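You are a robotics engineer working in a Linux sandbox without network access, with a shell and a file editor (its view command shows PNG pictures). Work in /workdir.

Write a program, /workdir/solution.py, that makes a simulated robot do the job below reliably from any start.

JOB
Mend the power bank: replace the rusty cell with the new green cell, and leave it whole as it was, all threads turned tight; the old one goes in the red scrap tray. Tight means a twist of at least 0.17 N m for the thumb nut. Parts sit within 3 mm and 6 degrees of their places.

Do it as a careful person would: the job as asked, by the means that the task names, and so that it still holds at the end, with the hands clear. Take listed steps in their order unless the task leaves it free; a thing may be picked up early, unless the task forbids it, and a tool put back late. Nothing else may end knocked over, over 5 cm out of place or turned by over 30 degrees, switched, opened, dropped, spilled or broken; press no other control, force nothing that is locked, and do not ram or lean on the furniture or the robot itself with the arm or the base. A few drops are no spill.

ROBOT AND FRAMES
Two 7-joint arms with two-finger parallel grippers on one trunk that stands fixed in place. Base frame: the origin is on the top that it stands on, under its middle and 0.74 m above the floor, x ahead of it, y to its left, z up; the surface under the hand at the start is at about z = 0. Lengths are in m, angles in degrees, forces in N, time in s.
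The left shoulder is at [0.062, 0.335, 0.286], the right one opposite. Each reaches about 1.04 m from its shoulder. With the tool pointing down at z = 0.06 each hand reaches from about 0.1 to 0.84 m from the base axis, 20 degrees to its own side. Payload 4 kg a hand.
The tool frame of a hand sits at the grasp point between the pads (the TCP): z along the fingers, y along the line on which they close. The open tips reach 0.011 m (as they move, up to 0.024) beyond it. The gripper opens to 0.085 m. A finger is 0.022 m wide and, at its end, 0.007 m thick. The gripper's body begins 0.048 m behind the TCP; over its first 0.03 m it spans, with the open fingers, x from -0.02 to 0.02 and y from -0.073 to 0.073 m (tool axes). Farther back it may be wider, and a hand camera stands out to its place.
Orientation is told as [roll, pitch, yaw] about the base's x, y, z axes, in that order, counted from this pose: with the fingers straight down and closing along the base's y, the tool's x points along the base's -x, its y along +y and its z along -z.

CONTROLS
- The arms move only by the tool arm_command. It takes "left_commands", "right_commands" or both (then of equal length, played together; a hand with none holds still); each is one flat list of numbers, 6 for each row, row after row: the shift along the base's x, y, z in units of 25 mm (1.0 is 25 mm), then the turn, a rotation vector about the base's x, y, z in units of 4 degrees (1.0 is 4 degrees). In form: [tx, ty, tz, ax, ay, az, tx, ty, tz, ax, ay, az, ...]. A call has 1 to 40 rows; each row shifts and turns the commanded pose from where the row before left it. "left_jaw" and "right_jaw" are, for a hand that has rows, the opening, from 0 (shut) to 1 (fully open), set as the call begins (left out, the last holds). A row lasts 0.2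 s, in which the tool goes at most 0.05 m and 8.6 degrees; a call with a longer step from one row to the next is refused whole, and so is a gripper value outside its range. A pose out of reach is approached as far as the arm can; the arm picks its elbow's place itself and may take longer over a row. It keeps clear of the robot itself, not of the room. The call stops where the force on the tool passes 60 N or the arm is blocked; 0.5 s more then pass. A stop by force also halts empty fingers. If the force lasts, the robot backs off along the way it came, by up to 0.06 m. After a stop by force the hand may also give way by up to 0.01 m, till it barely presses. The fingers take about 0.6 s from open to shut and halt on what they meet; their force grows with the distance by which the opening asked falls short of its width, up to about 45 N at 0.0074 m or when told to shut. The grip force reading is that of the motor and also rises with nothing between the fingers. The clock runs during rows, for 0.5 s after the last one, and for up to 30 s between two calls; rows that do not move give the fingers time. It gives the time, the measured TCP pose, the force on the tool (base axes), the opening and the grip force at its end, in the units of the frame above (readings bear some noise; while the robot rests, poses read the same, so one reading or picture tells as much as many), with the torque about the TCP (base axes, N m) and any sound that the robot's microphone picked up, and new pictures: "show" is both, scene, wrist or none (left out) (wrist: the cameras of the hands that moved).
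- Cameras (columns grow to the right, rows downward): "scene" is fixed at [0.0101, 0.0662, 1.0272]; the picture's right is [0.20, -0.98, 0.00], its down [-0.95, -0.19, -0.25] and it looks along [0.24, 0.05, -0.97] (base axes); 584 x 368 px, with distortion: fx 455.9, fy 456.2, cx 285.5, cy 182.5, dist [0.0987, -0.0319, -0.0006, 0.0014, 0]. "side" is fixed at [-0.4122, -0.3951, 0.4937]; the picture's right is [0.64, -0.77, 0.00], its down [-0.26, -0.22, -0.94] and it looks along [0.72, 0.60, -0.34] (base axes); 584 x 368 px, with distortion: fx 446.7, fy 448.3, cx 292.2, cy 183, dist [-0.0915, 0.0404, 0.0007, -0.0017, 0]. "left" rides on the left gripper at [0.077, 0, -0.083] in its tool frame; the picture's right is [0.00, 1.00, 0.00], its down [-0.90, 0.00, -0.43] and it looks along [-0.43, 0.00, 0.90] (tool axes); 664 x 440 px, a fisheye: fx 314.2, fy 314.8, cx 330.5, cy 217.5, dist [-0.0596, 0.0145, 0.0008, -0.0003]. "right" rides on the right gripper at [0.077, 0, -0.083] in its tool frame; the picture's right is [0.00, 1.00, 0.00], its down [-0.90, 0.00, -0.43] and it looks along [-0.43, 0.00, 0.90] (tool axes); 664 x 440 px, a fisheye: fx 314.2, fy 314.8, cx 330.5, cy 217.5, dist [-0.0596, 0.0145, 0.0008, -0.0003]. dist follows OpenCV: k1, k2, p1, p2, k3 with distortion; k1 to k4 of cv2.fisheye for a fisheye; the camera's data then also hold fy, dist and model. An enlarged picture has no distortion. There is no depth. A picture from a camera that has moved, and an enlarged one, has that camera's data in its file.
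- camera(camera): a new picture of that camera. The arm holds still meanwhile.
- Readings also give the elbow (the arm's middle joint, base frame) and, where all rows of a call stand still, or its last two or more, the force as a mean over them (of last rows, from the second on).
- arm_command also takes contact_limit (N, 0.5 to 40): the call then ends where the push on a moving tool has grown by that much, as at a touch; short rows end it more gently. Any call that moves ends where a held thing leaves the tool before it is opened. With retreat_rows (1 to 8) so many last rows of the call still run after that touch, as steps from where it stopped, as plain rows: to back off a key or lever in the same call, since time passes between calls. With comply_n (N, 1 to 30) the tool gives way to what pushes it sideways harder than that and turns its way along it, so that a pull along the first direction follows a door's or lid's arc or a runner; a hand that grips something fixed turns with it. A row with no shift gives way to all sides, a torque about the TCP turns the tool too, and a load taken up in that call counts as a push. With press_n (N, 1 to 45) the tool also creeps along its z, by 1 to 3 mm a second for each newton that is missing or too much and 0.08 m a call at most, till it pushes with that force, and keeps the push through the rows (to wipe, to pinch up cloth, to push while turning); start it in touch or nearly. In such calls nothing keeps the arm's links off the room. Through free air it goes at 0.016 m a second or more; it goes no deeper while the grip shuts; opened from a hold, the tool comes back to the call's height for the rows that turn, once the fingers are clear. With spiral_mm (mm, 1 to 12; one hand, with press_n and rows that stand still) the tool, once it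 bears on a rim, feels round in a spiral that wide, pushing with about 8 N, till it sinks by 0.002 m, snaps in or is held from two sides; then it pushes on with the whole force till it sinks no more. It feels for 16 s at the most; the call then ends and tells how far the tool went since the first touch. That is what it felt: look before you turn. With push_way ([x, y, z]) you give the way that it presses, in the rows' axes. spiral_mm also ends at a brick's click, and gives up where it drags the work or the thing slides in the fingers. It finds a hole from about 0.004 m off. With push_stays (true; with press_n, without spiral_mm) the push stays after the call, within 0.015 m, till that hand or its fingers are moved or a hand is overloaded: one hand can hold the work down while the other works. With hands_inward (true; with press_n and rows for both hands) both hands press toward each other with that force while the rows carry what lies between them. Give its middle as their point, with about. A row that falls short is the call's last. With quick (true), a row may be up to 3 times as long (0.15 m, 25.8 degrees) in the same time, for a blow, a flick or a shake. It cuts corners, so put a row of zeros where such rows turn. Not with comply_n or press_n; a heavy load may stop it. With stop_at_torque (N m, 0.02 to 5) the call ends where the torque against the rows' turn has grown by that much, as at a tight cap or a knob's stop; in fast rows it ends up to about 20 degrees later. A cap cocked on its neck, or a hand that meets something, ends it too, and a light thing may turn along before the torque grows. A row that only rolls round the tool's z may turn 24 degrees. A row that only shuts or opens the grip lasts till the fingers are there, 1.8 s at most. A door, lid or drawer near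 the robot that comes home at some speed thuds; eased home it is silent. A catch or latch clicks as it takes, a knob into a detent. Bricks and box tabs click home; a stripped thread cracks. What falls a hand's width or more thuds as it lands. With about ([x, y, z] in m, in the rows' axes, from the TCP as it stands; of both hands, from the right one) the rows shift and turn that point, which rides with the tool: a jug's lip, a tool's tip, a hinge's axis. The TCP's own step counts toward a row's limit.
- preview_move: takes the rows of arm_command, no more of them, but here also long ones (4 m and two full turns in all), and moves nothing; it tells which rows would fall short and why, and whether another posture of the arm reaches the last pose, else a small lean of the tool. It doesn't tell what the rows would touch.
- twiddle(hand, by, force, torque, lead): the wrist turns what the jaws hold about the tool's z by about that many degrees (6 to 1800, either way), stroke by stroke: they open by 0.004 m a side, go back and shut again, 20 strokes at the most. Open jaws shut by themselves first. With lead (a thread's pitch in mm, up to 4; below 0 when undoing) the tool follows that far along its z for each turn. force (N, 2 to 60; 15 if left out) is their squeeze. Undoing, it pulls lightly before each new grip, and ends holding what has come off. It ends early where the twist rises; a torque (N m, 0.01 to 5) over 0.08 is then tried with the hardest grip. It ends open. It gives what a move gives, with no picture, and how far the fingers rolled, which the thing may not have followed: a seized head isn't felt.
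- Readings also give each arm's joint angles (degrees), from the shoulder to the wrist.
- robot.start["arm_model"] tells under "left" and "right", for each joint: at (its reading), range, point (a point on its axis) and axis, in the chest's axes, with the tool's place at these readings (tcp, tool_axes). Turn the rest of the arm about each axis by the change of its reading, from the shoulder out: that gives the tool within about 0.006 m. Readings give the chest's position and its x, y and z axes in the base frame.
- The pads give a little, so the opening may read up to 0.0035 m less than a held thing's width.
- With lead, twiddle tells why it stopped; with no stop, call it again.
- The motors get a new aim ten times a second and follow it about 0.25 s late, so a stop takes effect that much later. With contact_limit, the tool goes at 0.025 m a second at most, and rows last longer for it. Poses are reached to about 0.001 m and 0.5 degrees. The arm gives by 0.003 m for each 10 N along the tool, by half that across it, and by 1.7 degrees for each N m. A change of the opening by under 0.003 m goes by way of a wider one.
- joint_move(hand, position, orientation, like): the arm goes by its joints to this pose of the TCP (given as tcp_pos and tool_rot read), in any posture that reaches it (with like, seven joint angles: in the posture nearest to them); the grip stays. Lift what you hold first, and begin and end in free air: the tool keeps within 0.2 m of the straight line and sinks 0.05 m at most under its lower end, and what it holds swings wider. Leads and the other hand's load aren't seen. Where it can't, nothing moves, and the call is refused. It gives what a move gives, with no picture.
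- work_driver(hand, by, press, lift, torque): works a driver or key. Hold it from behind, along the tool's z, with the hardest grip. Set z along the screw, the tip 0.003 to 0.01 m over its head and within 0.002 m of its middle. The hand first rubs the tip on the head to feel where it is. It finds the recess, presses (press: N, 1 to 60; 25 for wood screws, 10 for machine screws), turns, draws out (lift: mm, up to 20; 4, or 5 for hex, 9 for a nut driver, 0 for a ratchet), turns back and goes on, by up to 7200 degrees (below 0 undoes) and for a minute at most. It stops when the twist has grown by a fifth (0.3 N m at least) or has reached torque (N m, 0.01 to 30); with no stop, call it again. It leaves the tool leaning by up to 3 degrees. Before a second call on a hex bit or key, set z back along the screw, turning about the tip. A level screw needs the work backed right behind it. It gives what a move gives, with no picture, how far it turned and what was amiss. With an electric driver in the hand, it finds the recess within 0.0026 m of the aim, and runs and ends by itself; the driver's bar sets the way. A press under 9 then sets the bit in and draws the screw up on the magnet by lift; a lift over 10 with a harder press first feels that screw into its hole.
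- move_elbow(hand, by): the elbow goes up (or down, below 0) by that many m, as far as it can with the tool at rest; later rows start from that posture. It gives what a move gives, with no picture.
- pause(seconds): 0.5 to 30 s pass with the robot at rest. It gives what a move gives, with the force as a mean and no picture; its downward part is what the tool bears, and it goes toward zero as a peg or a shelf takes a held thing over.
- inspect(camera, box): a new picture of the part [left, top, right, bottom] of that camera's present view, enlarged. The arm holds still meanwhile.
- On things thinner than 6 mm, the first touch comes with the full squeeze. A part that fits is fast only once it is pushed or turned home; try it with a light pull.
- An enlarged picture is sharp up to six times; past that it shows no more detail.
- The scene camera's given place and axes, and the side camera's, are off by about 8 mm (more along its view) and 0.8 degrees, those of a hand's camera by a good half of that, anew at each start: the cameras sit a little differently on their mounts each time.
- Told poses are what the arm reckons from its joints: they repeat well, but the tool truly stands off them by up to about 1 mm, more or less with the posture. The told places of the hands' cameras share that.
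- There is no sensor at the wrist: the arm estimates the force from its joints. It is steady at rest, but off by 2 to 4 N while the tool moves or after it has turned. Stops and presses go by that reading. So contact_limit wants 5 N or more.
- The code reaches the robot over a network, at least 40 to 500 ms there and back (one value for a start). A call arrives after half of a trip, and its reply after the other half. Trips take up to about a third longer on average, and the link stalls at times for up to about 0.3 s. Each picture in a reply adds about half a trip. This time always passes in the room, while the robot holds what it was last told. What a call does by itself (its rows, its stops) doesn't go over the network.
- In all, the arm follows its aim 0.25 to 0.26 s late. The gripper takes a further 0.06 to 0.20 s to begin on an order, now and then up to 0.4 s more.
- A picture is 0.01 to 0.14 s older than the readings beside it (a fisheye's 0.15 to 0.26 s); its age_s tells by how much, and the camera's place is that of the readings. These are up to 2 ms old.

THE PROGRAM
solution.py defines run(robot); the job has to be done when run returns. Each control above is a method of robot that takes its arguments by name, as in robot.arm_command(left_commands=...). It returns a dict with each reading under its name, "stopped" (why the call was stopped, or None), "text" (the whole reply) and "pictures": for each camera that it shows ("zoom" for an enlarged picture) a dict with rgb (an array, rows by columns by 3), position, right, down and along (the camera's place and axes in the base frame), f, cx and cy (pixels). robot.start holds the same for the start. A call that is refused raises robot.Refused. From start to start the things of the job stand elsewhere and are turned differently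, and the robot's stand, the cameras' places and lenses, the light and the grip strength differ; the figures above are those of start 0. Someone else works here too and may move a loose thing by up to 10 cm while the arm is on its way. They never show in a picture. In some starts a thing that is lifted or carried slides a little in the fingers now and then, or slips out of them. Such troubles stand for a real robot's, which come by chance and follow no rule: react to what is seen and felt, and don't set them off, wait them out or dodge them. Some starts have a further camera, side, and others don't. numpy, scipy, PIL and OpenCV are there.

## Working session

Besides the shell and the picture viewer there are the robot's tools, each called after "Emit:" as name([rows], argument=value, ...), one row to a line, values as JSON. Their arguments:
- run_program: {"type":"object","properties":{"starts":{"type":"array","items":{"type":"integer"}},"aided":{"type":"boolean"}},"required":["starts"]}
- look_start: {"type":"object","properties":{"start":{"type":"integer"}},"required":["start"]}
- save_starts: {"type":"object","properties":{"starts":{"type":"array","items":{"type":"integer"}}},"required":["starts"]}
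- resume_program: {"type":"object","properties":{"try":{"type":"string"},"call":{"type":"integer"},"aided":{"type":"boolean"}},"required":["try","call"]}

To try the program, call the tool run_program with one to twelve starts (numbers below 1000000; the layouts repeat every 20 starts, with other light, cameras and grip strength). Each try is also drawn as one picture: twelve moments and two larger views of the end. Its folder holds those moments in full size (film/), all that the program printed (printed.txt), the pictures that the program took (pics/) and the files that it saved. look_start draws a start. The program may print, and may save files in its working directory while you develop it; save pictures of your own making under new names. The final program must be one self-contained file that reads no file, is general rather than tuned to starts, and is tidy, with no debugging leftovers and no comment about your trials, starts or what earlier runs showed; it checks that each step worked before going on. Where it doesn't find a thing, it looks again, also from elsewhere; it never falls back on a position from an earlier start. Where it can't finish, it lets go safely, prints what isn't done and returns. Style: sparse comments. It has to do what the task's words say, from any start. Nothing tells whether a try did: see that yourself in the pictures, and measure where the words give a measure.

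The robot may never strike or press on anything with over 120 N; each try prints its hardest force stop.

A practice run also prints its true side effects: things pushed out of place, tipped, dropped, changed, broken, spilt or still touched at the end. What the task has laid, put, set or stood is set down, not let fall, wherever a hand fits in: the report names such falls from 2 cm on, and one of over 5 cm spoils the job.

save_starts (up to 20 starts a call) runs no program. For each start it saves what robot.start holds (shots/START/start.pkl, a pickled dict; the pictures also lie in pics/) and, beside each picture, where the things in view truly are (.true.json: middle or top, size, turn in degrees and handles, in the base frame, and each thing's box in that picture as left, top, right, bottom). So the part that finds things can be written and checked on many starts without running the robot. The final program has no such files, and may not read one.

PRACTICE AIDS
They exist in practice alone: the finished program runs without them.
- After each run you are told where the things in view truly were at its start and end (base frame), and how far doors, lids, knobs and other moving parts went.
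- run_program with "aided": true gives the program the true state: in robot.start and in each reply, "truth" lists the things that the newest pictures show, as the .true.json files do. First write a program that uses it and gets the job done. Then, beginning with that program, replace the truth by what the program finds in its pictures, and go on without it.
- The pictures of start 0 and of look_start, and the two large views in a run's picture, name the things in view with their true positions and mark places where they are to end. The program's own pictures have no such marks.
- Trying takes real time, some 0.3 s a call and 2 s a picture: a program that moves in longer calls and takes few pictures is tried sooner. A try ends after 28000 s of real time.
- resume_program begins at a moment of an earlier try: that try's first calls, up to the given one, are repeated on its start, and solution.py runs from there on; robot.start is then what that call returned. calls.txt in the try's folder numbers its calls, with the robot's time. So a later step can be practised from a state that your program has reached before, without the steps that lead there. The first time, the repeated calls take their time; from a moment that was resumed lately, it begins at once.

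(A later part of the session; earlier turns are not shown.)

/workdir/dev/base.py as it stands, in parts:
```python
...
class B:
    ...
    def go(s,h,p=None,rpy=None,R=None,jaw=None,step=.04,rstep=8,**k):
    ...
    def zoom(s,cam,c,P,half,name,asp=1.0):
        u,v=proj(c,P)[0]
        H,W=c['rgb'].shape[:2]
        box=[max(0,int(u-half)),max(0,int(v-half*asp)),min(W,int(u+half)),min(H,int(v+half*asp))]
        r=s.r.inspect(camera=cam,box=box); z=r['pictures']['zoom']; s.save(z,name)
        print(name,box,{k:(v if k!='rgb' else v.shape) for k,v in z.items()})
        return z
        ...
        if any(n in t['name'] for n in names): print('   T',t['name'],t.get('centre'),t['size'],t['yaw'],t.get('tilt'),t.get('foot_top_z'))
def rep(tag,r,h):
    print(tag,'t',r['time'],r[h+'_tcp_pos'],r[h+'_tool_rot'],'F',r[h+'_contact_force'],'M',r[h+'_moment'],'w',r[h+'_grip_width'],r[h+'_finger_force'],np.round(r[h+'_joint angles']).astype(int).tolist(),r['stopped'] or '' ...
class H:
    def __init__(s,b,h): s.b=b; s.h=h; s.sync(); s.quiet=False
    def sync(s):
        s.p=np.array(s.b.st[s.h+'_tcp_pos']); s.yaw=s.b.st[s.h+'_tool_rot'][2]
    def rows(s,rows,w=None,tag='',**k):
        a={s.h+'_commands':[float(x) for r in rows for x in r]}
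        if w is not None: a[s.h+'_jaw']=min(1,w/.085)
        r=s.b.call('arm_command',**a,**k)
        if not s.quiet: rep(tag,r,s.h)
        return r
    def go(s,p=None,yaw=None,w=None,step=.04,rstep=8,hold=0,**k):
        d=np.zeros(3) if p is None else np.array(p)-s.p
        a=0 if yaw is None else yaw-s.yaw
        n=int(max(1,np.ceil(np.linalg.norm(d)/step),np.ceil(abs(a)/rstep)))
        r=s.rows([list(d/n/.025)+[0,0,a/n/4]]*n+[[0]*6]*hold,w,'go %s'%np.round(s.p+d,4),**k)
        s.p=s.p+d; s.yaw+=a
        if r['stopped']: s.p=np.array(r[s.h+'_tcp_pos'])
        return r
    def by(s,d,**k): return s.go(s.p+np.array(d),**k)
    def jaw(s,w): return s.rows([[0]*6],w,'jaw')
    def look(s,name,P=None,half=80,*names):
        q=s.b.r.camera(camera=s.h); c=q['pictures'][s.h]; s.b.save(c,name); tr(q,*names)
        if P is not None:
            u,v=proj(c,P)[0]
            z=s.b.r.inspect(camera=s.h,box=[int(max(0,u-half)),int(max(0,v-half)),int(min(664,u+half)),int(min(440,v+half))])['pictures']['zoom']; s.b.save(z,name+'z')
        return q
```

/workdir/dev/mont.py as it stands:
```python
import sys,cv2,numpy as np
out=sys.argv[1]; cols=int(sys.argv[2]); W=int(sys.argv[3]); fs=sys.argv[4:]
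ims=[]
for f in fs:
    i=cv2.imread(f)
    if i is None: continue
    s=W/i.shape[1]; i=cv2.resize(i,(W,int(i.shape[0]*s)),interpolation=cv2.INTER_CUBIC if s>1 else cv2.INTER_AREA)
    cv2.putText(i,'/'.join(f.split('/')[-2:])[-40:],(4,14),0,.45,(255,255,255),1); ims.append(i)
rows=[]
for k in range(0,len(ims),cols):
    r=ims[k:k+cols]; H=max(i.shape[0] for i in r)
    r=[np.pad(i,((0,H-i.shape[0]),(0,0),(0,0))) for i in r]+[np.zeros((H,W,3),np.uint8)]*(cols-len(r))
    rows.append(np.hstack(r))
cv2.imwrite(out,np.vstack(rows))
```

```bash
cd /workdir; cat runs/005_start3/printed.txt | cut -c1-220; tail -2 runs/005_start*/calls.txt
```

```text
go [ 0.228 -0.008  0.3  ] t 3.0 [0.227, -0.0075, 0.3] [-0.1, -0.3, -89.8] F [-0.4, -1.8, -1.8] M [0.46, -0.03, -0.02] w 0.0853 0.1 [40, 11, -27, 98, 5, 74, 22]  {"right joints allow a turn about the tool's z of": [200.0,
go [ 0.228 -0.008  0.17 ] t 4.4 [0.2278, -0.0081, 0.1693] [0.1, -0.3, -89.8] F [-0.4, -2.2, -1.4] M [0.24, 0.03, -0.05] w 0.0354 0.1 [42, 20, -26, 113, 12, 50, 16]  {"right joints allow a turn about the tool's z of": [25
pause t 6.0 [0.2276, -0.0082, 0.1701] [0.1, -0.2, -89.8] F [0.6, -1.2, -1.2] M [0.13, 0.19, 0.0] w 0.0354 0.0 [42, 20, -26, 113, 12, 50, 16]  
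pause t 7.6 [0.2276, -0.0082, 0.1701] [0.1, -0.2, -89.8] F [-0.1, -1.6, -1.4] M [0.2, 0.1, -0.03] w 0.0354 0.1 [42, 20, -26, 113, 12, 50, 16]  
pause t 9.2 [0.2276, -0.0082, 0.1701] [0.1, -0.2, -89.8] F [0.9, -1.9, -0.7] M [0.22, 0.24, -0.02] w 0.0354 0.1 [42, 20, -26, 113, 12, 50, 16]  
go [ 0.228 -0.008  0.17 ] t 10.0 [0.2276, -0.0082, 0.1701] [0.1, -0.2, -89.8] F [0.6, -1.8, -0.7] M [0.18, 0.19, 0.0] w 0.0354 0.1 [42, 20, -26, 113, 12, 50, 16]  {"right joints allow a turn about the tool's z of": [250.
go [ 0.228 -0.008  0.17 ] t 10.9 [0.2276, -0.0082, 0.1701] [0.1, -0.2, -89.8] F [1.0, -2.6, -0.9] M [0.28, 0.27, 0.03] w 0.0354 0.0 [42, 20, -26, 113, 12, 50, 16]  {"right joints allow a turn about the tool's z of": [250
go [ 0.228 -0.008  0.17 ] t 11.7 [0.2276, -0.0082, 0.1701] [0.1, -0.2, -89.8] F [1.0, -1.9, -1.4] M [0.19, 0.28, 0.04] w 0.0354 0.1 [42, 20, -26, 113, 12, 50, 16]  {"right joints allow a turn about the tool's z of": [250
go [ 0.228 -0.008  0.17 ] t 13.5 [0.2276, -0.0082, 0.1701] [0.1, -0.2, -89.8] F [1.6, -2.5, -1.7] M [0.22, 0.41, 0.04] w 0.0354 0.1 [42, 20, -26, 113, 12, 50, 16]  {"right joints allow a turn about the tool's z of": [250
go [ 0.228 -0.008  0.17 ] t 15.3 [0.2276, -0.0082, 0.1701] [0.1, -0.2, -89.8] F [2.1, -1.7, -1.5] M [0.17, 0.47, 0.07] w 0.0354 0.1 [42, 20, -26, 113, 12, 50, 16]  {"right joints allow a turn about the tool's z of": [250
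go [ 0.228 -0.008  0.17 ] t 17.1 [0.2276, -0.0082, 0.1701] [0.1, -0.2, -89.8] F [1.5, -1.8, -0.4] M [0.14, 0.36, 0.04] w 0.0354 0.0 [42, 20, -26, 113, 12, 50, 16]  {"right joints allow a turn about the tool's z of": [250
go [ 0.2285 -0.008   0.17  ] t 17.9 [0.2276, -0.0082, 0.1701] [0.1, -0.2, -89.8] F [1.2, -2.1, -0.4] M [0.17, 0.31, 0.05] w 0.0354 0.0 [42, 20, -26, 113, 12, 50, 16]  {"right joints allow a turn about the tool's z of": [
go [ 0.229 -0.008  0.17 ] t 18.7 [0.2286, -0.0078, 0.1703] [0.1, -0.2, -89.8] F [-0.8, -1.7, -1.4] M [0.05, 0.0, -0.02] w 0.0354 0.0 [42, 20, -26, 113, 12, 50, 16]  {"right joints allow a turn about the tool's z of": [25
go [ 0.2295 -0.008   0.17  ] t 19.5 [0.2293, -0.0085, 0.17] [0.1, -0.2, -89.8] F [-1.7, -0.3, -0.5] M [-0.13, -0.1, -0.07] w 0.0354 0.0 [42, 20, -26, 113, 12, 50, 16]  {"right joints allow a turn about the tool's z of": 
go [ 0.23  -0.008  0.17 ] t 20.3 [0.2304, -0.0082, 0.1698] [0.1, -0.2, -89.8] F [-0.5, -1.4, -0.1] M [-0.01, 0.11, -0.01] w 0.0354 0.1 [42, 20, -26, 113, 12, 50, 16]  {"right joints allow a turn about the tool's z of": [
go [ 0.228 -0.008  0.17 ] t 21.2 [0.2277, -0.0083, 0.1698] [0.1, -0.2, -89.8] F [-0.3, -1.4, -2.9] M [0.07, 0.21, -0.06] w 0.0354 0.1 [42, 20, -26, 113, 12, 50, 16]  {"right joints allow a turn about the tool's z of": [2
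go [ 0.228 -0.008  0.17 ] t 22.0 [0.2279, -0.0083, 0.1699] [0.1, -0.2, -89.8] F [0.2, -1.1, -2.3] M [0.06, 0.28, -0.03] w 0.0354 0.0 [42, 20, -26, 113, 12, 50, 16]  {"right joints allow a turn about the tool's z of": [25
go [ 0.228 -0.008  0.17 ] t 24.2 [0.2277, -0.0083, 0.1697] [-0.1, -0.2, 149.9] F [1.4, -1.1, -2.3] M [0.08, 0.31, -0.12] w 0.0354 0.1 [107, 26, 62, 115, -28, 55, -61]  {"right joints allow a turn about the tool's z of": 
go [ 0.228  -0.008   0.1245] t 25.2 [0.2281, -0.0085, 0.1247] [0.0, -0.2, 150.2] F [-2.3, -2.4, -0.2] M [0.34, -0.2, -0.06] w 0.0354 0.1 [102, 30, 56, 119, -34, 48, -56]  {"right joints allow a turn about the tool's z of
go [ 0.228  -0.008   0.1418] t 127.2 [0.2278, -0.0084, 0.1362] [0.0, -0.2, 30.0] F [0.1, 0.0, -1.1] M [0.11, 0.0, -0.17] w 0.0248 19.2 [14, 58, -89, 115, 61, 76, 85]  {"right joints allow a turn about the tool's z of": [
go [ 0.228  -0.008   0.1818] t 128.2 [0.2281, -0.0082, 0.1772] [0.0, -0.2, 30.0] F [-0.1, -0.9, 0.7] M [0.13, -0.01, -0.24] w 0.0248 19.8 [12, 54, -93, 112, 56, 80, 88]  {"right joints allow a turn about the tool's z of"
go [ 0.228  -0.008   0.1818] t 130.5 [0.2272, -0.008, 0.1767] [0.1, -0.1, -89.9] F [-0.2, 0.0, -0.3] M [0.11, -0.1, 0.21] w 0.0248 19.4 [56, 17, -8, 113, 3, 50, 24]  {"right joints allow a turn about the tool's z of": [2
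   T thumb nut [0.228, 0.128, 0.105] [0.025, 0.025, 0.013] -90.0 0 [0.098, 0.111]
   T thumb nut [0.227, -0.008, 0.163] [0.025, 0.025, 0.013] -91.0 0 [0.156, 0.169]
go [ 0.2  -0.12  0.18] t 132.3 [0.1995, -0.1207, 0.1746] [0.0, -0.1, -89.9] F [0.5, -2.2, -0.1] M [0.37, 0.07, -0.08] w 0.0248 19.7 [49, 4, -7, 131, 1, 45, 33]  {"right joints allow a turn about the tool's z of": [210.0,
go [ 0.2  -0.12  0.04] t 133.7 [0.1995, -0.1209, 0.0345] [0.0, -0.2, -89.8] F [-1.3, -1.5, 1.2] M [0.23, -0.09, -0.07] w 0.0248 19.3 [54, 29, -3, 142, 8, 9, 26]  {"right joints allow a turn about the tool's z of": [290.0
go [ 0.2  -0.12  0.02] t 135.4 [0.2, -0.1201, 0.0243] [0.0, -0.1, -89.8] F [2.6, 1.7, 0.3] M [-0.21, 0.2, 0.13] w 0.0248 19.5 [55, 31, -2, 142, 9, 7, 25] stopped in row 5 (right hand): the force on the tool changed by as
jaw t 136.4 [0.2, -0.1201, 0.0243] [0.0, -0.1, -89.8] F [1.1, 1.3, -0.2] M [-0.2, -0.02, 0.17] w 0.0401 0.1 [55, 31, -2, 142, 9, 7, 25]  {"right joints allow a turn about the tool's z of": [290.0, -220.0]}
go [ 0.2    -0.1201  0.0643] t 137.2 [0.1993, -0.1201, 0.0647] [0.1, 0.0, -89.9] F [1.6, -0.2, -2.9] M [0.08, 0.12, 0.15] w 0.0401 0.0 [52, 23, -5, 141, 8, 17, 26]  {"right joints allow a turn about the tool's z of": [28
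   T thumb nut [0.228, 0.128, 0.105] [0.025, 0.025, 0.013] -90.0 0 [0.098, 0.111]
   T thumb nut [0.199, -0.121, 0.007] [0.025, 0.025, 0.013] -91.0 0 [0.0, 0.013]
go [ 0.2    -0.1201  0.1843] t 138.8 [0.1993, -0.12, 0.1844] [0.2, 0.0, -89.8] F [3.7, 0.4, -1.0] M [-0.09, 0.43, 0.07] w 0.0401 0.0 [46, 3, -11, 130, 1, 47, 33]  {"right joints allow a turn about the tool's z of": [210.
go [0.228 0.128 0.17 ] t 140.8 [0.2274, 0.1282, 0.1699] [-0.1, -0.3, -89.9] F [1.7, -1.0, -0.2] M [0.26, 0.28, -0.08] w 0.0347 0.0 [62, 32, -12, 89, 7, 59, 14]  {"right joints allow a turn about the tool's z of": [230.0,
go [0.228 0.128 0.17 ] t 143.2 [0.2271, 0.1279, 0.1703] [-0.3, -0.3, 150.1] F [1.6, 0.0, -1.8] M [-0.01, 0.24, 0.01] w 0.0347 0.1 [98, 37, 46, 92, -29, 64, -75]  {"right joints allow a turn about the tool's z of": [100.0
go [0.228  0.128  0.1245] t 144.2 [0.2281, 0.1276, 0.1248] [0.1, -0.1, 149.9] F [2.0, 0.7, 1.9] M [0.09, 0.08, 0.12] w 0.0347 0.1 [96, 40, 43, 94, -31, 58, -73]  {"right joints allow a turn about the tool's z of": [90.0,
go [0.228  0.128  0.1418] t 248.3 [0.2278, 0.1275, 0.137] [-0.2, -0.2, 30.0] F [-0.1, 0.6, 0.9] M [-0.02, 0.0, -0.1] w 0.0248 19.5 [34, 55, -71, 91, 54, 74, 97]  {"right joints allow a turn about the tool's z of": [350.0
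go [0.228  0.128  0.1818] t 249.3 [0.2277, 0.1276, 0.1771] [-0.2, -0.2, 30.0] F [-0.2, 0.1, -1.0] M [0.18, -0.21, -0.11] w 0.0248 19.1 [33, 52, -73, 88, 51, 78, 99]  {"right joints allow a turn about the tool's z of": [3
go [0.228  0.128  0.1818] t 251.5 [0.2278, 0.1276, 0.177] [0.0, -0.2, -89.8] F [-0.9, -0.5, -0.5] M [0.01, -0.08, -0.17] w 0.0248 19.2 [81, 32, 17, 90, -10, 60, 29]  {"right joints allow a turn about the tool's z of": [2
   T thumb nut [0.228, 0.127, 0.162] [0.025, 0.025, 0.013] -90.0 1 [0.155, 0.168]
   T thumb nut [0.199, -0.121, 0.007] [0.025, 0.025, 0.013] -91.0 0 [0.0, 0.013]
go [ 0.26 -0.12  0.18] t 253.9 [0.2601, -0.1204, 0.1748] [0.0, 0.0, -90.1] F [0.8, 0.5, 0.8] M [0.01, 0.09, -0.23] w 0.0245 17.7 [65, 8, 22, 126, -4, 46, 49]  {"right joints allow a turn about the tool's z of": [310.0, -
go [ 0.26 -0.12  0.04] t 255.5 [0.2596, -0.1199, 0.0479] [-0.1, -0.6, -90.3] F [0.3, -2.7, 1.6] M [0.46, -0.08, -0.06] w 0.0245 18.8 [57, 28, 14, 135, -19, 19, 63] stopped in row 4 (right hand): the force on the tool pas
go [ 0.26 -0.12  0.02] t 258.2 [0.2593, -0.1206, 0.0248] [0.0, -0.6, -90.3] F [1.3, 2.6, 1.8] M [-0.37, 0.56, 0.01] w 0.0245 17.9 [54, 32, 10, 136, -21, 14, 64] stopped in row 10 (right hand): the force on the tool chang
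jaw t 259.4 [0.2595, -0.1203, 0.0248] [-0.1, -0.6, -89.8] F [-0.3, 1.0, -0.6] M [-0.1, 0.25, -0.05] w 0.0405 0.0 [54, 32, 10, 136, -20, 14, 65]  {"right joints allow a turn about the tool's z of": [300.0, -210.0], 'stops
go [ 0.2593 -0.1206  0.0648] t 260.2 [0.2598, -0.1203, 0.0644] [0.0, -0.5, -89.8] F [3.3, 0.9, -1.7] M [0.01, 0.62, 0.07] w 0.0405 0.0 [58, 25, 16, 134, -16, 22, 61]  {"right joints allow a turn about the tool's z of": [
   T thumb nut [0.26, -0.121, 0.007] [0.025, 0.025, 0.013] -102.0 0 [0.0, 0.013]
   T thumb nut [0.199, -0.121, 0.007] [0.025, 0.025, 0.013] -91.0 0 [0.0, 0.013]
go [ 0.2593 -0.1206  0.1848] t 261.8 [0.2594, -0.1198, 0.1849] [0.0, -0.4, -89.8] F [-1.4, 0.6, -0.2] M [-0.1, -0.04, 0.06] w 0.0408 0.0 [66, 8, 22, 124, -3, 49, 48]  {"right joints allow a turn about the tool's z of": [
go [0.228 0.06  0.2  ] t 264.2 [0.2291, 0.0605, 0.1996] [0.0, -0.4, -89.8] F [0.2, 1.9, -0.9] M [-0.33, 0.22, -0.02] w 0.0704 0.0 [79, 23, 17, 100, -7, 59, 31]  {"right joints allow a turn about the tool's z of": [240.0,
   T yellow hood [0.228, 0.059, 0.075] [0.16, 0.044, 0.046] -90.0 0 [0.052, 0.099]
   T power bank [0.212, 0.06, 0.056] [0.16, 0.076, 0.104] -90.0 0 [0.004, 0.108]tail: option used in invalid context -- 2
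```

```bash
cd /workdir; python3 - <<'EOF'
import re
s=open('dev/base.py').read()
i=s.index("def rep("); j=s.index("class H:")
s=s[:i]+'''def rep(tag,r,h):
    x={k:v for k,v in r.items() if k not in('truth','pictures','text','time','stopped','chest position','chest axes') and not k.startswith(('left','right','stop'))}
    print(tag,'t',r['time'],r[h+'_tcp_pos'],r[h+'_tool_rot'],'F',r[h+'_contact_force'],'w',r[h+'_grip_width'],r[h+'_finger_force'],np.round(r[h+'_joint angles']).astype(int).tolist(),(r['stopped'] or '')[:90],x or '')
'''+s[j:]
open('dev/base.py','w').write(s)
EOF
cat dev/base.py > solution.py; cat >> solution.py <<'EOF'
def run(robot):
    b=B(robot); h=H(b,'right')
    h.go([.228,.06,.11],w=.06)
    h.go([.228,.06,.098],contact_limit=6)
    h.jaw(.036)
    h.look('h0',None,0,'hood')
    h.by([0,0,.07],step=.005)
    h.look('h1',None,0,'hood')
    b.zoom('side',robot.camera(camera='side')['pictures']['side'],[.228,.06,.11],60,'s1')
    h.by([0,0,.04])
    h.go([.14,-.2,.21]); h.go([.14,-.2,.065]); h.go([.14,-.2,.04],contact_limit=5)
    h.jaw(.06); h.by([0,0,.15])
    h.go([.228,.06,.2],w=.085)
    q=h.look('b0',[.228,.06,.085],130)
    print([t for t in q['truth'] if 'board' in t['name'] or 'cell' in t['name'] or 'bank' in t['name']])
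    h.go([.228,-.03,.15]); h.look('b1',[.228,.06,.085],180)
    h.go([.27,.06,.17],yaw=0); h.look('b2',[.228,.06,.085],180)
    h.go([.228,.06,.17],yaw=-90)
    b.zoom('side',robot.camera(camera='side')['pictures']['side'],[.228,.06,.08],50,'s2')
EOF
```

```text
(no output)
```

Emit:
resume_program(try="005_start3", call=135, aided=true)

```text
start 3: the program ran to its end; ended at 295 s after 26 calls; force stops 1, the hardest at 60 N; side effects: none; picture: runs/006_start3/film.png
truly, at the start (base frame, m): green cell middle [0.353, 0.054, 0.033], turned -60.0 degrees; yellow hood middle [0.228, 0.06, 0.075], turned -90.0 degrees; thumb nut middle [0.228, 0.128, 0.105], turned -90.0 degrees; thumb nut middle [0.228, -0.008, 0.105], turned -90.0 degrees; scrap top [0.318, -0.19, 0.004], turned -90.0 degrees; leaflet middle [0.587, 0.03, 0.133], turned -93.0 degrees; ring binder middle [0.588, -0.49, 0.159], turned -90.0 degrees; red scrap tray middle [0.318, -0.19, 0.012], turned -90.0 degrees; power bank middle [0.212, 0.06, 0.056], turned -90.0 degrees; magnifying glass middle [0.618, 0.48, 0.009], turned -65.0 degrees
truly, at the end (base frame, m): green cell middle [0.228, 0.105, 0.049], turned -90.0 degrees; green cell middle [0.228, 0.082, 0.049], turned -90.0 degrees; green cell middle [0.353, 0.054, 0.033], turned -60.0 degrees; green cell middle [0.228, 0.037, 0.049], turned -90.0 degrees; green cell middle [0.229, 0.015, 0.049], turned -90.0 degrees; blue contact board middle [0.228, 0.059, 0.087], turned -89.0 degrees; yellow hood middle [0.139, -0.199, 0.023], turned -88.0 degrees; thumb nut middle [0.26, -0.121, 0.007], turned -102.0 degrees; thumb nut middle [0.199, -0.121, 0.007], turned -91.0 degrees; rusty cell middle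 [0.228, 0.06, 0.049], turned -90.0 degrees; scrap top [0.32, -0.193, 0.004], turned -90.0 degrees; power bank middle [0.212, 0.06, 0.056], turned -90.0 degrees; leaflet middle [0.587, 0.03, 0.133], turned -93.0 degrees; red scrap tray middle [0.32, -0.193, 0.012], turned -90.0 degrees; magnifying glass middle [0.618, 0.48, 0.009], turned -65.0 degrees
-0.5, -89.8] F [-0.6, -0.6, 1.0] w 0.0439 33.1 [51, -8, -7, 145, -1, 43, 33]  
go [ 0.14 -0.2   0.04] t 279.9 [0.1394, -0.1986, 0.1584] [0.0, -0.5, -89.8] F [-0.5, -2.1, -1.4] w 0.0439 33.4 [37, -7, -19, 145, -3, 42, 36]  
jaw t 280.9 [0.1396, -0.1984, 0.1584] [-0.4, -0.7, -89.8] F [-1.2, -0.1, -0.1] w 0.0598 0.1 [37, -7, -18, 145, -3, 42, 37]  {'heard': 'thud'}
go [ 0.14 -0.2   0.19] t 282.4 [0.1394, -0.1991, 0.3081] [-0.3, -0.6, -89.8] F [-0.9, 0.4, -2.2] w 0.0598 0.0 [35, -22, -14, 122, -5, 80, 44]  
go [0.228 0.06  0.2  ] t 285.1 [0.2278, 0.06, 0.3188] [-0.4, -0.7, -89.8] F [-0.1, -1.4, -1.4] w 0.0853 0.1 [46, 19, -29, 84, 9, 80, 15]  
[{'name': 'green cell', 'centre': [0.228, 0.105, 0.049], 'size': [0.018, 0.018, 0.065], 'yaw': -90.0, 'tilt': 0, 'foot_top_z': [0.016, 0.081]}, {'name': 'green cell', 'centre': [0.228, 0.082, 0.049], 'size': [0.018, 0.018, 0.065], 'yaw': -90.0, 'tilt': 0, 'foot_top_z': [0.016, 0.081]}, {'name': 'green cell', 'centre': [0.353, 0.054, 0.033], 'size': [0.018, 0.018, 0.065], 'yaw': -60.0, 'tilt': 0, 'foot_top_z': [0.0, 0.065]}, {'name': 'green cell', 'centre': [0.228, 0.037, 0.049], 'size': [0.018, 0.018, 0.065], 'yaw': -90.0, 'tilt': 0, 'foot_top_z': [0.016, 0.081]}, {'name': 'green cell', 'centre': [0.229, 0.015, 0.049], 'size': [0.018, 0.018, 0.065], 'yaw': -90.0, 'tilt': 0, 'foot_top_z': [0.016, 0.081]}, {'name': 'blue contact board', 'centre': [0.228, 0.059, 0.087], 'size': [0.148, 0.028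, 0.012], 'yaw': -89.0, 'tilt': 0, 'foot_top_z': [0.081, 0.094]}, {'name': 'rusty cell', 'centre': [0.228, 0.06, 0.049], 'size': [0.018, 0.018, 0.065], 'yaw': -90.0, 'tilt': 0, 'foot_top_z': [0.016, 0.081]}, {'name': 'power bank', 'centre': [0.212, 0.06, 0.056], 'size': [0.16, 0.076, 0.104], 'yaw': -90.0, 'tilt': 0, 'foot_top_z': [0.004, 0.108]}]
go [ 0.228 -0.03   0.15 ] t 287.5 [0.2277, -0.0286, 0.2682] [-0.4, -0.7, -89.8] F [0.0, -1.0, -1.1] w 0.0853 0.2 [37, 10, -28, 104, 5, 68, 24]  
go [0.27 0.06 0.17] t 291.0 [0.2693, 0.0614, 0.2883] [-0.3, -0.7, -0.1] F [-1.3, 0.6, -2.5] w 0.0853 0.0 [33, 26, -44, 85, 19, 77, 101]  
go [0.228 0.06  0.17 ] t 294.4 [0.2278, 0.0613, 0.2882] [-0.4, -0.6, -90.2] F [-0.1, -0.8, -1.8] w 0.0853 0.0 [48, 20, -26, 88, 8, 75, 15]  
s2 [259, 173, 359, 273] {'position': array([0.5892, 0.6789, 0.3463]), 'right': array([-0.8841,  0.4672,  0.    ]), 'down': array([ 0.1213,  0.2295, -0.9657]), 'along': array([-0.4512, -0.8538, -0.2596]), 'f': 1600.6, 'cx': 228.7, 'cy': 36.9, 'age_s': 0.087, 'rgb': (372, 584, 3)}
```

```bash
cd /workdir; d=$(ls -d runs/* | tail -1); echo $d; cat $d/printed.txt | cut -c1-2000; tail -n 2 $d/calls.txt; cd $d;  python3 ../../dev/mont.py ../../pics/a.png 3 640 h0.png h1.png s1.png b0z.png b1z.png b2z.png s2.png b0.png b1.png
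```

```text
runs/006_start3
go [0.228 0.06  0.11 ] t 266.5 [0.2279, 0.0605, 0.1097] [0.0, -0.5, -89.8] F [0.7, 2.9, -1.5] w 0.0609 0.1 [78, 31, 16, 107, -11, 44, 34]  
go [0.228 0.06  0.098] t 267.6 [0.2277, 0.0605, 0.0981] [0.0, -0.5, -89.8] F [-0.7, -2.7, 0.8] w 0.0605 0.1 [77, 32, 15, 108, -11, 42, 34]  
jaw t 269.3 [0.2277, 0.0606, 0.0981] [-0.1, -0.5, -89.8] F [-1.1, -0.4, 1.8] w 0.0439 33.1 [77, 32, 15, 108, -11, 42, 34]  
   T yellow hood [0.228, 0.059, 0.075] [0.16, 0.044, 0.046] -90.0 0 [0.052, 0.099]
go [0.228 0.06  0.168] t 273.1 [0.2283, 0.0607, 0.1694] [0.0, -0.4, -89.8] F [-0.7, -1.1, -1.9] w 0.0439 33.4 [78, 25, 16, 103, -8, 54, 32]  
   T yellow hood [0.228, 0.06, 0.146] [0.16, 0.044, 0.046] -90.0 0 [0.123, 0.17]
s1 [249, 147, 369, 267] {'position': array([0.5892, 0.6789, 0.3463]), 'right': array([-0.8841,  0.4672,  0.    ]), 'down': array([ 0.1213,  0.2295, -0.9657]), 'along': array([-0.4512, -0.8538, -0.2596]), 'f': 1333.3, 'cx': 239.3, 'cy': 111.4, 'age_s': 0.045, 'rgb': (372, 584, 3)}
go [0.228 0.06  0.208] t 274.7 [0.2275, 0.0607, 0.2094] [0.0, -0.4, -89.8] F [0.8, 0.6, 1.0] w 0.0439 32.6 [80, 22, 18, 99, -7, 61, 31]  
go [ 0.14 -0.2   0.21] t 276.7 [0.1393, -0.1989, 0.2108] [0.0, -0.4, -89.8] F [1.0, -1.9, -0.2] w 0.0439 33.4 [81, -16, 16, 138, 6, 58, 22]  
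go [ 0.14  -0.2    0.065] t 278.5 [0.1393, -0.1985, 0.1611] [-0.1, -0.5, -89.8] F [-0.6, -0.6, 1.0] w 0.0439 33.1 [51, -8, -7, 145, -1, 43, 33]  
go [ 0.14 -0.2   0.04] t 279.9 [0.1394, -0.1986, 0.1584] [0.0, -0.5, -89.8] F [-0.5, -2.1, -1.4] w 0.0439 33.4 [37, -7, -19, 145, -3, 42, 36]  
jaw t 280.9 [0.1396, -0.1984, 0.1584] [-0.4, -0.7, -89.8] F [-1.2, -0.1, -0.1] w 0.0598 0.1 [37, -7, -18, 145, -3, 42, 37]  {'heard': 'thud'}
go [ 0.14 -0.2   0.19] t 282.4 [0.1394, -0.1991, 0.3081] [-0.3, -0.6, -89.8] F [-0.9, 0.4, -2.2] w 0.0598 0.0 [35, -22, -14, 122, -5, 80, 44]  
go [0.228 0.06  0.2  ] t 285.1 [0.2278, 0.06, 0.3188] [-0.4, -0.7, -89.8] F [-0.1, -1.4, -1.4] w 0.0853 0.1 [46, 19, -29, 84, 9, 80, 15]  
[{'name': 'green cell', 'centre': [0.228, 0.105, 0.049], 'size': [0.018, 0.018, 0.065], 'yaw': -90.0, 'tilt': 0, 'foot_top_z': [0.016, 0.081]}, {'name': 'green cell', 'centre': [0.228, 0.082, 0.049], 'size': [0.018, 0.018, 0.065], 'yaw': -90.0, 'tilt': 0, 'foot_top_z': [0.016, 0.081]}, {'name': 'green cell', 'centre': [0.353, 0.054, 0.033], 'size': [0.018, 0.018, 0.065], 'yaw': -60.0, 'tilt': 0, 'foot_top_z': [0.0, 0.065]}, {'name': 'green cell', 'centre': [0.228, 0.037, 0.049], 'size': [0.018, 0.018, 0.065], 'yaw': -90.0, 'tilt': 0, 'foot_top_z': [0.016, 0.081]}, {'name': 'green cell', 'centre': [0.229, 0.015, 0.049], 'size': [0.018, 0.018, 0.065], 'yaw': -90.0, 'tilt': 0, 'foot_top_z': [0.016, 0.081]}, {'name': 'blue contact board', 'centre': [0.228, 0.059, 0.087], 'size': [0.148, 0.028, 0.012], 'yaw': -89.0, 'tilt': 0, 'foot_top_z': [0.081, 0.094]}, {'name': 'rusty cell', 'centre': [0.228, 0.06, 0.049], 'size': [0.018, 0.018, 0.065], 'yaw': -90.0, 'tilt': 0, 'foot_top_z': [0.016, 0.081]}, {'name': 'power bank', 'centre': [0.212, 0.06, 0.056], 'size': [0.16, 0.076, 0.104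], 'yaw': -90.0, 'tilt': 0, 'foot_top_z': [0.004, 0.108]}]
go [ 0.228 -0.03   0.15 ] t 287.5 [0.2277, -0.0286, 0.2682] [-0.4, -0.7, -89.8] F [0.0, -1.0, -1.1] w 0.0853 0.2 [37, 10, -28, 104, 5, 68, 24]  
go [0.27 0.06 0.17] t 291.0 [0.2693, 0.0614, 0.2883] [-0.3, -0.7, -0.1] F [-1.3, 0.6, -2.5] w 0.0853 0.0 [33, 26, -44, 85, 19, 77, 101]  
go [0.228 0.06  0.17 ] t 294.4 [0.2278, 0.0613, 0.2882] [-0.4, -0.6, -90.2] F [-0.1, -0.8, -1.8] w 0.0853 0.0 [48, 20, -26, 88, 8, 75, 15]  
s2 [259, 173, 359, 273] {'position': array([0.5892, 0.6789, 0.3463]), 'right': array([-0.8841,  0.4672,  0.    ]), 'down': array([ 0.1213,  0.2295, -0.9657]), 'along': array([-0.4512, -0.8538, -0.2596]), 'f': 1600.6, 'cx': 228.7, 'cy': 36.9, 'age_s': 0.087, 'rgb': (372, 584, 3)}
160 294.5 s camera
161 294.7 s inspect
```

View /workdir/pics/a.png

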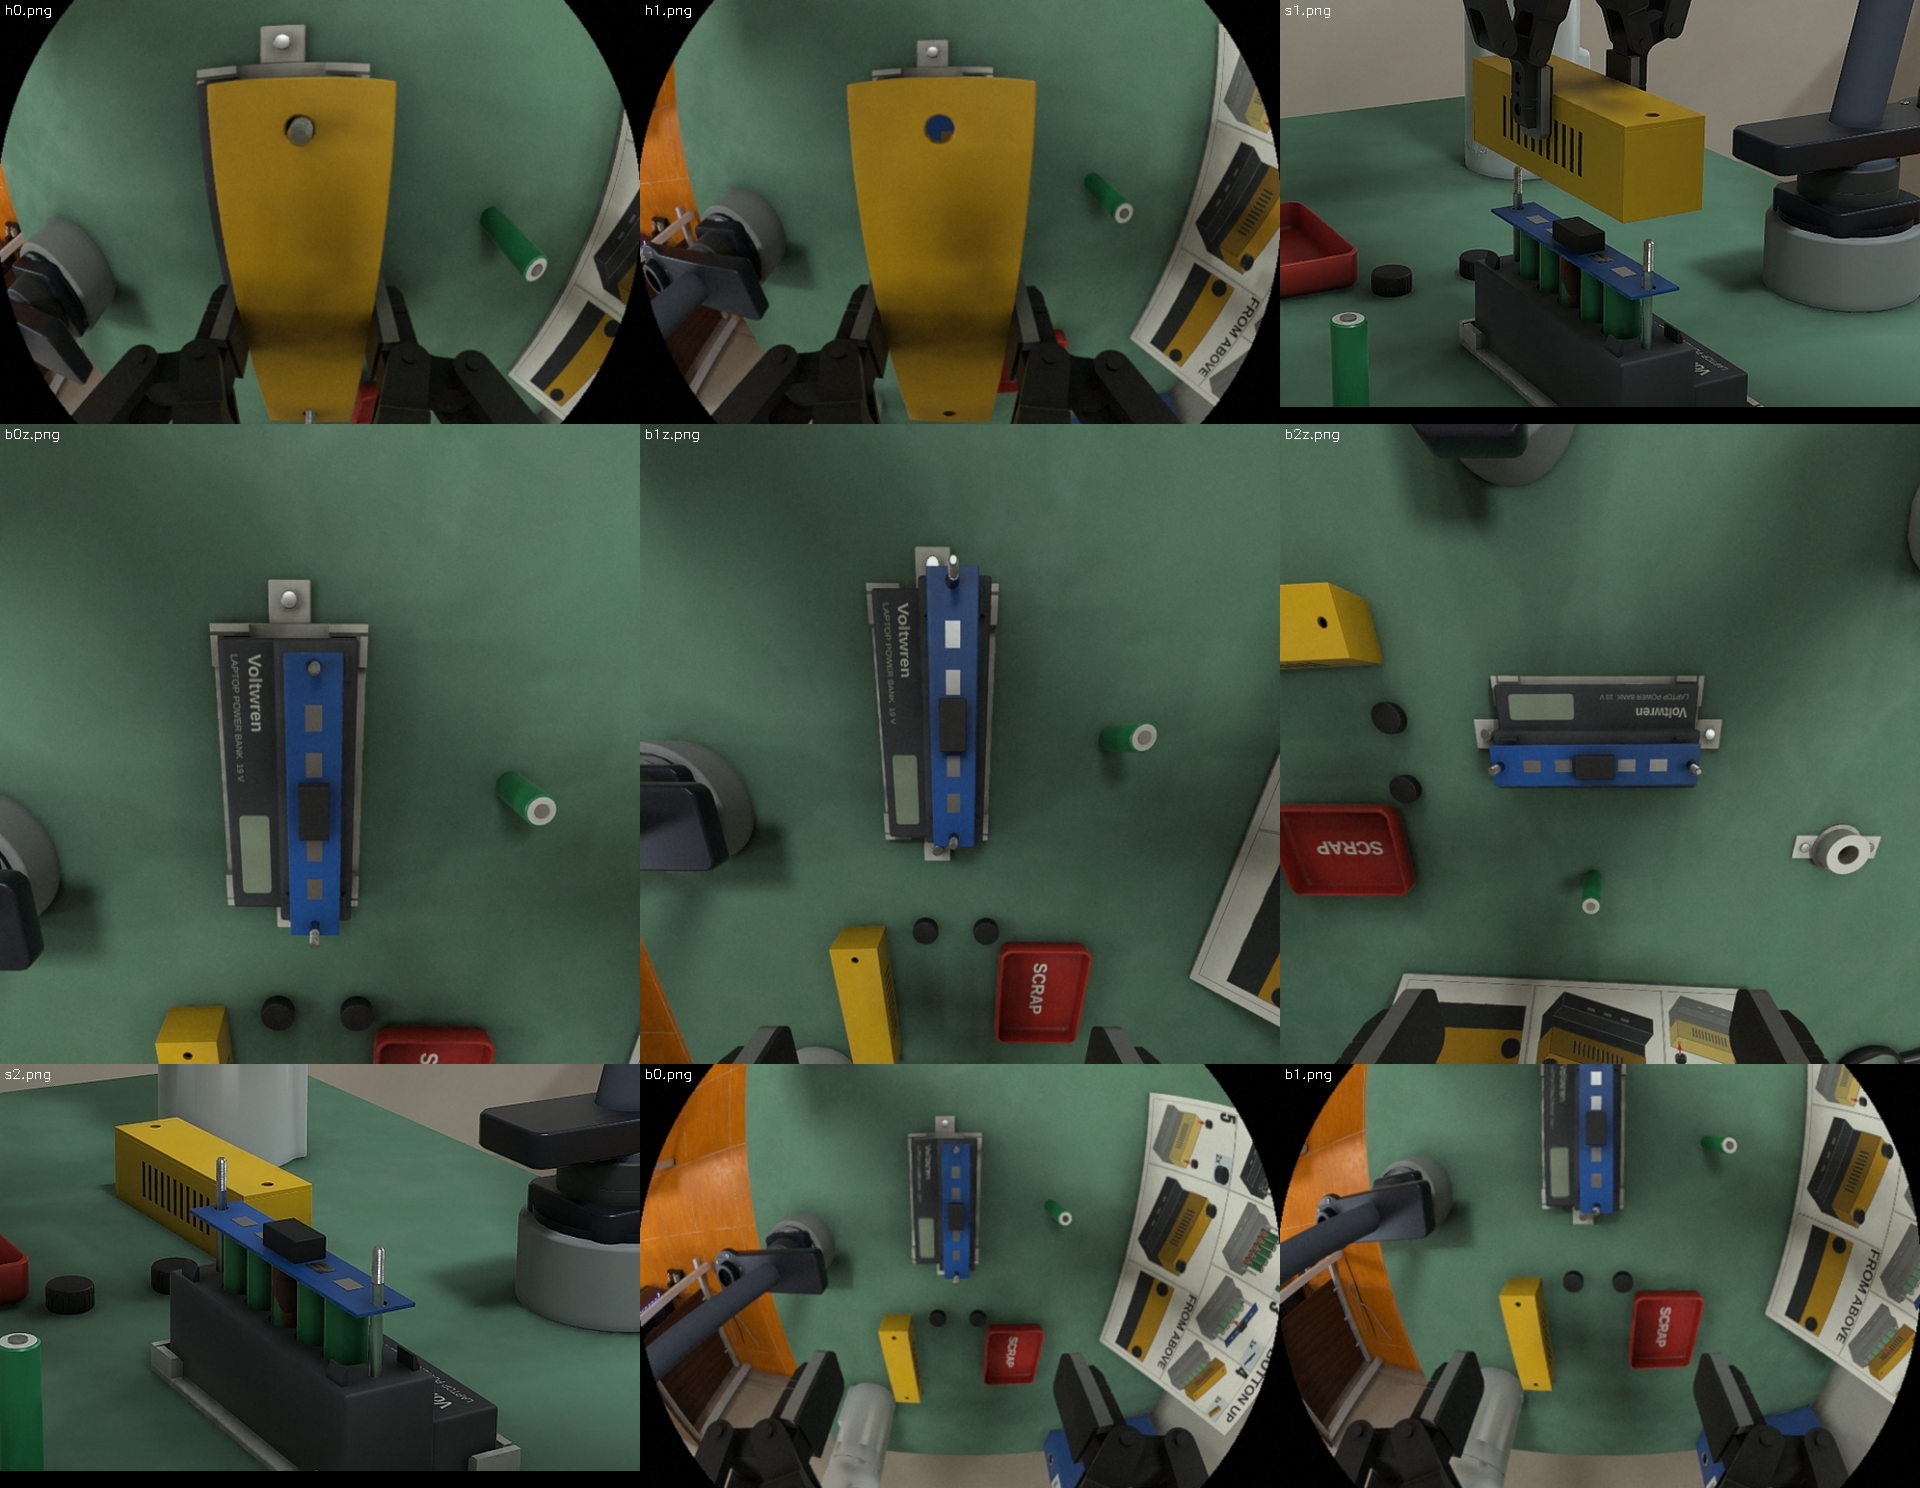

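```bash
cd /workdir; python3 - <<'EOF'
s=open('dev/base.py').read()
s=s.replace("if r['stopped']: s.p=np.array(r[s.h+'_tcp_pos'])","if r['stopped'] or np.linalg.norm(s.p-r[s.h+'_tcp_pos'])>.003: s.p=np.array(r[s.h+'_tcp_pos']); print('  resync')")
open('dev/base.py','w').write(s)
EOF
cat dev/base.py > solution.py; cat >> solution.py <<'EOF'
def run(robot):
    b=B(robot); h=H(b,'right')
    h.p=np.array([.228,.06,.2]); h.yaw=-90
    side=robot.camera(camera='side')['pictures']['side']
    h.go([.228,.06,.098],w=.06)
    h.jaw(.036)
    h.by([0,0,.07],step=.01)
    h.go([.42,-.06,.17]); h.go([.42,-.06,.055]); h.go([.42,-.06,.04],contact_limit=5)
    h.jaw(.06); h.by([0,0,.04]); h.look('hp',[.42,-.03,.046],200,'hood'); h.by([0,0,.08])
    h.go([.228,.06,.15],w=.03)
    h.look('b0',[.228,.08,.085],160,'board')
    h.go([.228,.06,.109],contact_limit=5)
    h.jaw(.010)
    h.look('b1',[.228,.08,.085],200,'board')
    h.by([0,0,.04],step=.005)
    h.look('b2',[.228,.08,.125],200,'board')
    b.zoom('side',side,[.228,.06,.1],50,'s1')
    h.go([.325,-.035,.15]); h.go([.325,-.035,.04]); h.go([.325,-.035,.02],contact_limit=5)
    h.jaw(.03); h.by([0,0,.04]); h.look('bp',[.325,-.02,.0],180,'board'); h.go([.325,-.035,.15])
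    h.go([.228,.06,.15],w=.035); h.look('c0',[.228,.07,.081],140,'cell')
    h.go([.27,.06,.15],yaw=0); h.look('c1',[.228,.06,.07],180)
    h.go([.228,.06,.15],yaw=-90)
    h.go([.228,.06,.087],contact_limit=5); h.look('c2',[.228,.06,.081],100)
    h.jaw(.010); h.look('c3',[.228,.06,.081],100,'rusty')
    for i in range(3): h.by([0,0,.004],step=.002)
    h.by([0,0,.045],step=.005); h.look('c4',[.228,.06,.11],130,'rusty')
    b.zoom('side',side,[.228,.06,.08],40,'s2')
    h.by([0,0,.04]); h.go([.32,-.19,.18]); h.go([.32,-.19,.085]); h.go([.32,-.19,.06],contact_limit=5)
    h.jaw(.035); h.by([0,0,.04]); h.look('t0',[.32,-.19,.03],160,'rusty'); h.by([0,0,.05])
    h.go([.228,.06,.15]); h.look('e0',[.228,.06,.07],100)
    h.go([.228,-.005,.135]); h.look('e1',[.228,.06,.07],100)
    h.go([.27,.06,.15],yaw=0); h.look('e2',[.228,.06,.07],100)
    h.go([.353,.054,.15],yaw=-90); h.look('g0',[.353,.054,.05],80)
    h.go([.353,.054,.071]); h.jaw(.01); h.look('g1',[.353,.054,.05],100)
    h.go([.353,.054,.18]); h.go([.228,.06,.15]); h.look('g2',[.228,.06,.11],130,'green')
EOF
```

```text
(no output)
```

Emit:
resume_program(try="005_start3", call=135, aided=true)

```text
start 3: the program ran to its end; ended at 343 s after 80 calls; force stops 0; side effects: pb cell is still touched; picture: runs/007_start3/film.png
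truly, at the start (base frame, m): green cell middle [0.353, 0.054, 0.033], turned -60.0 degrees; yellow hood middle [0.228, 0.06, 0.075], turned -90.0 degrees; thumb nut middle [0.228, 0.128, 0.105], turned -90.0 degrees; thumb nut middle [0.228, -0.008, 0.105], turned -90.0 degrees; scrap top [0.318, -0.19, 0.004], turned -90.0 degrees; leaflet middle [0.587, 0.03, 0.133], turned -93.0 degrees; ring binder middle [0.588, -0.49, 0.159], turned -90.0 degrees; red scrap tray middle [0.318, -0.19, 0.012], turned -90.0 degrees; power bank middle [0.212, 0.06, 0.056], turned -90.0 degrees; magnifying glass middle [0.618, 0.48, 0.009], turned -65.0 degrees
truly, at the end (base frame, m): green cell middle [0.228, 0.105, 0.049], turned -90.0 degrees; green cell middle [0.228, 0.082, 0.049], turned -90.0 degrees; green cell middle [0.228, 0.06, 0.111], turned -60.0 degrees; blue contact board middle [0.324, -0.035, 0.006], turned -90.0 degrees; yellow hood middle [0.42, -0.061, 0.023], turned -90.0 degrees; thumb nut middle [0.26, -0.121, 0.007], turned -102.0 degrees; thumb nut middle [0.199, -0.121, 0.007], turned -91.0 degrees; scrap top [0.32, -0.193, 0.004], turned -90.0 degrees; power bank middle [0.212, 0.059, 0.056], turned -90.0 degrees; red scrap tray middle [0.32, -0.193, 0.012], turned -90.0 degrees; leaflet middle [0.587, 0.03, 0.133], turned -93.0 degrees; magnifying glass middle [0.618, 0.48, 0.009], turned -65.0 degrees
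, 0.0601, 0.1837] [-0.3, -0.5, -90.1] F [1.1, -0.6, 1.2] w 0.0184 24.2 [79, 24, 17, 101, -8, 57, 32]  
go [ 0.32 -0.19  0.18] t 318.9 [0.3198, -0.19, 0.1798] [-0.3, -0.4, -90.1] F [1.2, 0.9, -1.8] w 0.0184 24.1 [52, 9, 27, 124, -5, 48, 68]  
go [ 0.32  -0.19   0.085] t 320.1 [0.3199, -0.1905, 0.0847] [-0.3, -0.5, -90.1] F [3.7, 2.9, -0.1] w 0.0184 24.0 [46, 23, 22, 132, -17, 28, 80]  
go [ 0.32 -0.19  0.06] t 321.5 [0.3197, -0.1901, 0.0752] [-0.3, -0.5, -90.0] F [-0.3, -0.7, 1.4] w 0.0184 23.7 [44, 24, 21, 133, -18, 26, 81] stopped in row 1 (right hand): the force on the tool changed by as much as was asked; the  
  resync
jaw t 322.9 [0.3196, -0.1901, 0.0752] [-0.3, -0.5, -90.0] F [-0.5, -0.3, 0.8] w 0.0354 0.0 [44, 24, 21, 133, -18, 26, 81]  
go [ 0.3197 -0.1901  0.1152] t 323.8 [0.3199, -0.1897, 0.1149] [-0.2, -0.4, -90.1] F [0.0, -1.4, 0.2] w 0.0354 0.1 [48, 18, 25, 130, -13, 34, 76]  
   T rusty cell [0.318, -0.19, 0.037] [0.018, 0.018, 0.065] -90.0 0 [0.004, 0.069]
go [ 0.3197 -0.1901  0.1652] t 325.1 [0.3201, -0.1904, 0.1649] [-0.2, -0.4, -90.1] F [-1.9, -1.5, -0.9] w 0.0354 0.1 [51, 11, 27, 126, -6, 45, 70]  
go [0.228 0.06  0.15 ] t 327.9 [0.2287, 0.0594, 0.1497] [-0.3, -0.5, -90.0] F [-1.8, -0.4, 0.5] w 0.0354 0.1 [80, 27, 19, 104, -11, 51, 34]  
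go [ 0.228 -0.005  0.135] t 329.4 [0.2287, -0.0055, 0.1343] [-0.3, -0.4, -90.0] F [-1.1, -0.5, -1.4] w 0.0354 0.1 [76, 22, 18, 116, -10, 44, 38]  
go [0.27 0.06 0.15] t 333.6 [0.2701, 0.0594, 0.1485] [-0.2, -0.6, -0.1] F [-2.1, -0.1, -0.1] w 0.0354 0.0 [59, 28, -4, 101, 3, 51, 115]  
go [0.353 0.054 0.15 ] t 337.0 [0.3523, 0.0533, 0.1483] [-0.5, -0.5, -90.1] F [-1.6, -2.3, 0.4] w 0.0354 0.1 [65, 34, 20, 93, -13, 57, 49]  
go [0.353 0.054 0.071] t 338.4 [0.3529, 0.0538, 0.0694] [-0.3, -0.5, -90.0] F [-0.6, -1.2, 1.2] w 0.0354 0.0 [64, 41, 18, 97, -16, 45, 52]  
jaw t 339.4 [0.3525, 0.0537, 0.0705] [-0.2, -0.4, -90.0] F [-0.9, 0.1, -0.3] w 0.0184 23.7 [64, 40, 18, 97, -16, 45, 52]  
go [0.353 0.054 0.18 ] t 341.0 [0.3528, 0.0534, 0.1793] [-0.2, -0.5, -90.0] F [0.2, 0.3, -0.1] w 0.0184 24.1 [65, 31, 20, 90, -11, 61, 48]  
go [0.228 0.06  0.15 ] t 342.4 [0.2281, 0.0594, 0.1483] [-0.2, -0.4, -90.0] F [-2.2, -2.2, -0.7] w 0.0184 23.7 [80, 27, 19, 105, -11, 51, 34]  
   T green cell [0.228, 0.105, 0.049] [0.018, 0.018, 0.065] -90.0 0 [0.016, 0.081]
   T green cell [0.228, 0.082, 0.049] [0.018, 0.018, 0.065] -90.0 0 [0.016, 0.081]
   T green cell [0.228, 0.06, 0.111] [0.018, 0.018, 0.065] -60.0 1 [0.078, 0.143]
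```

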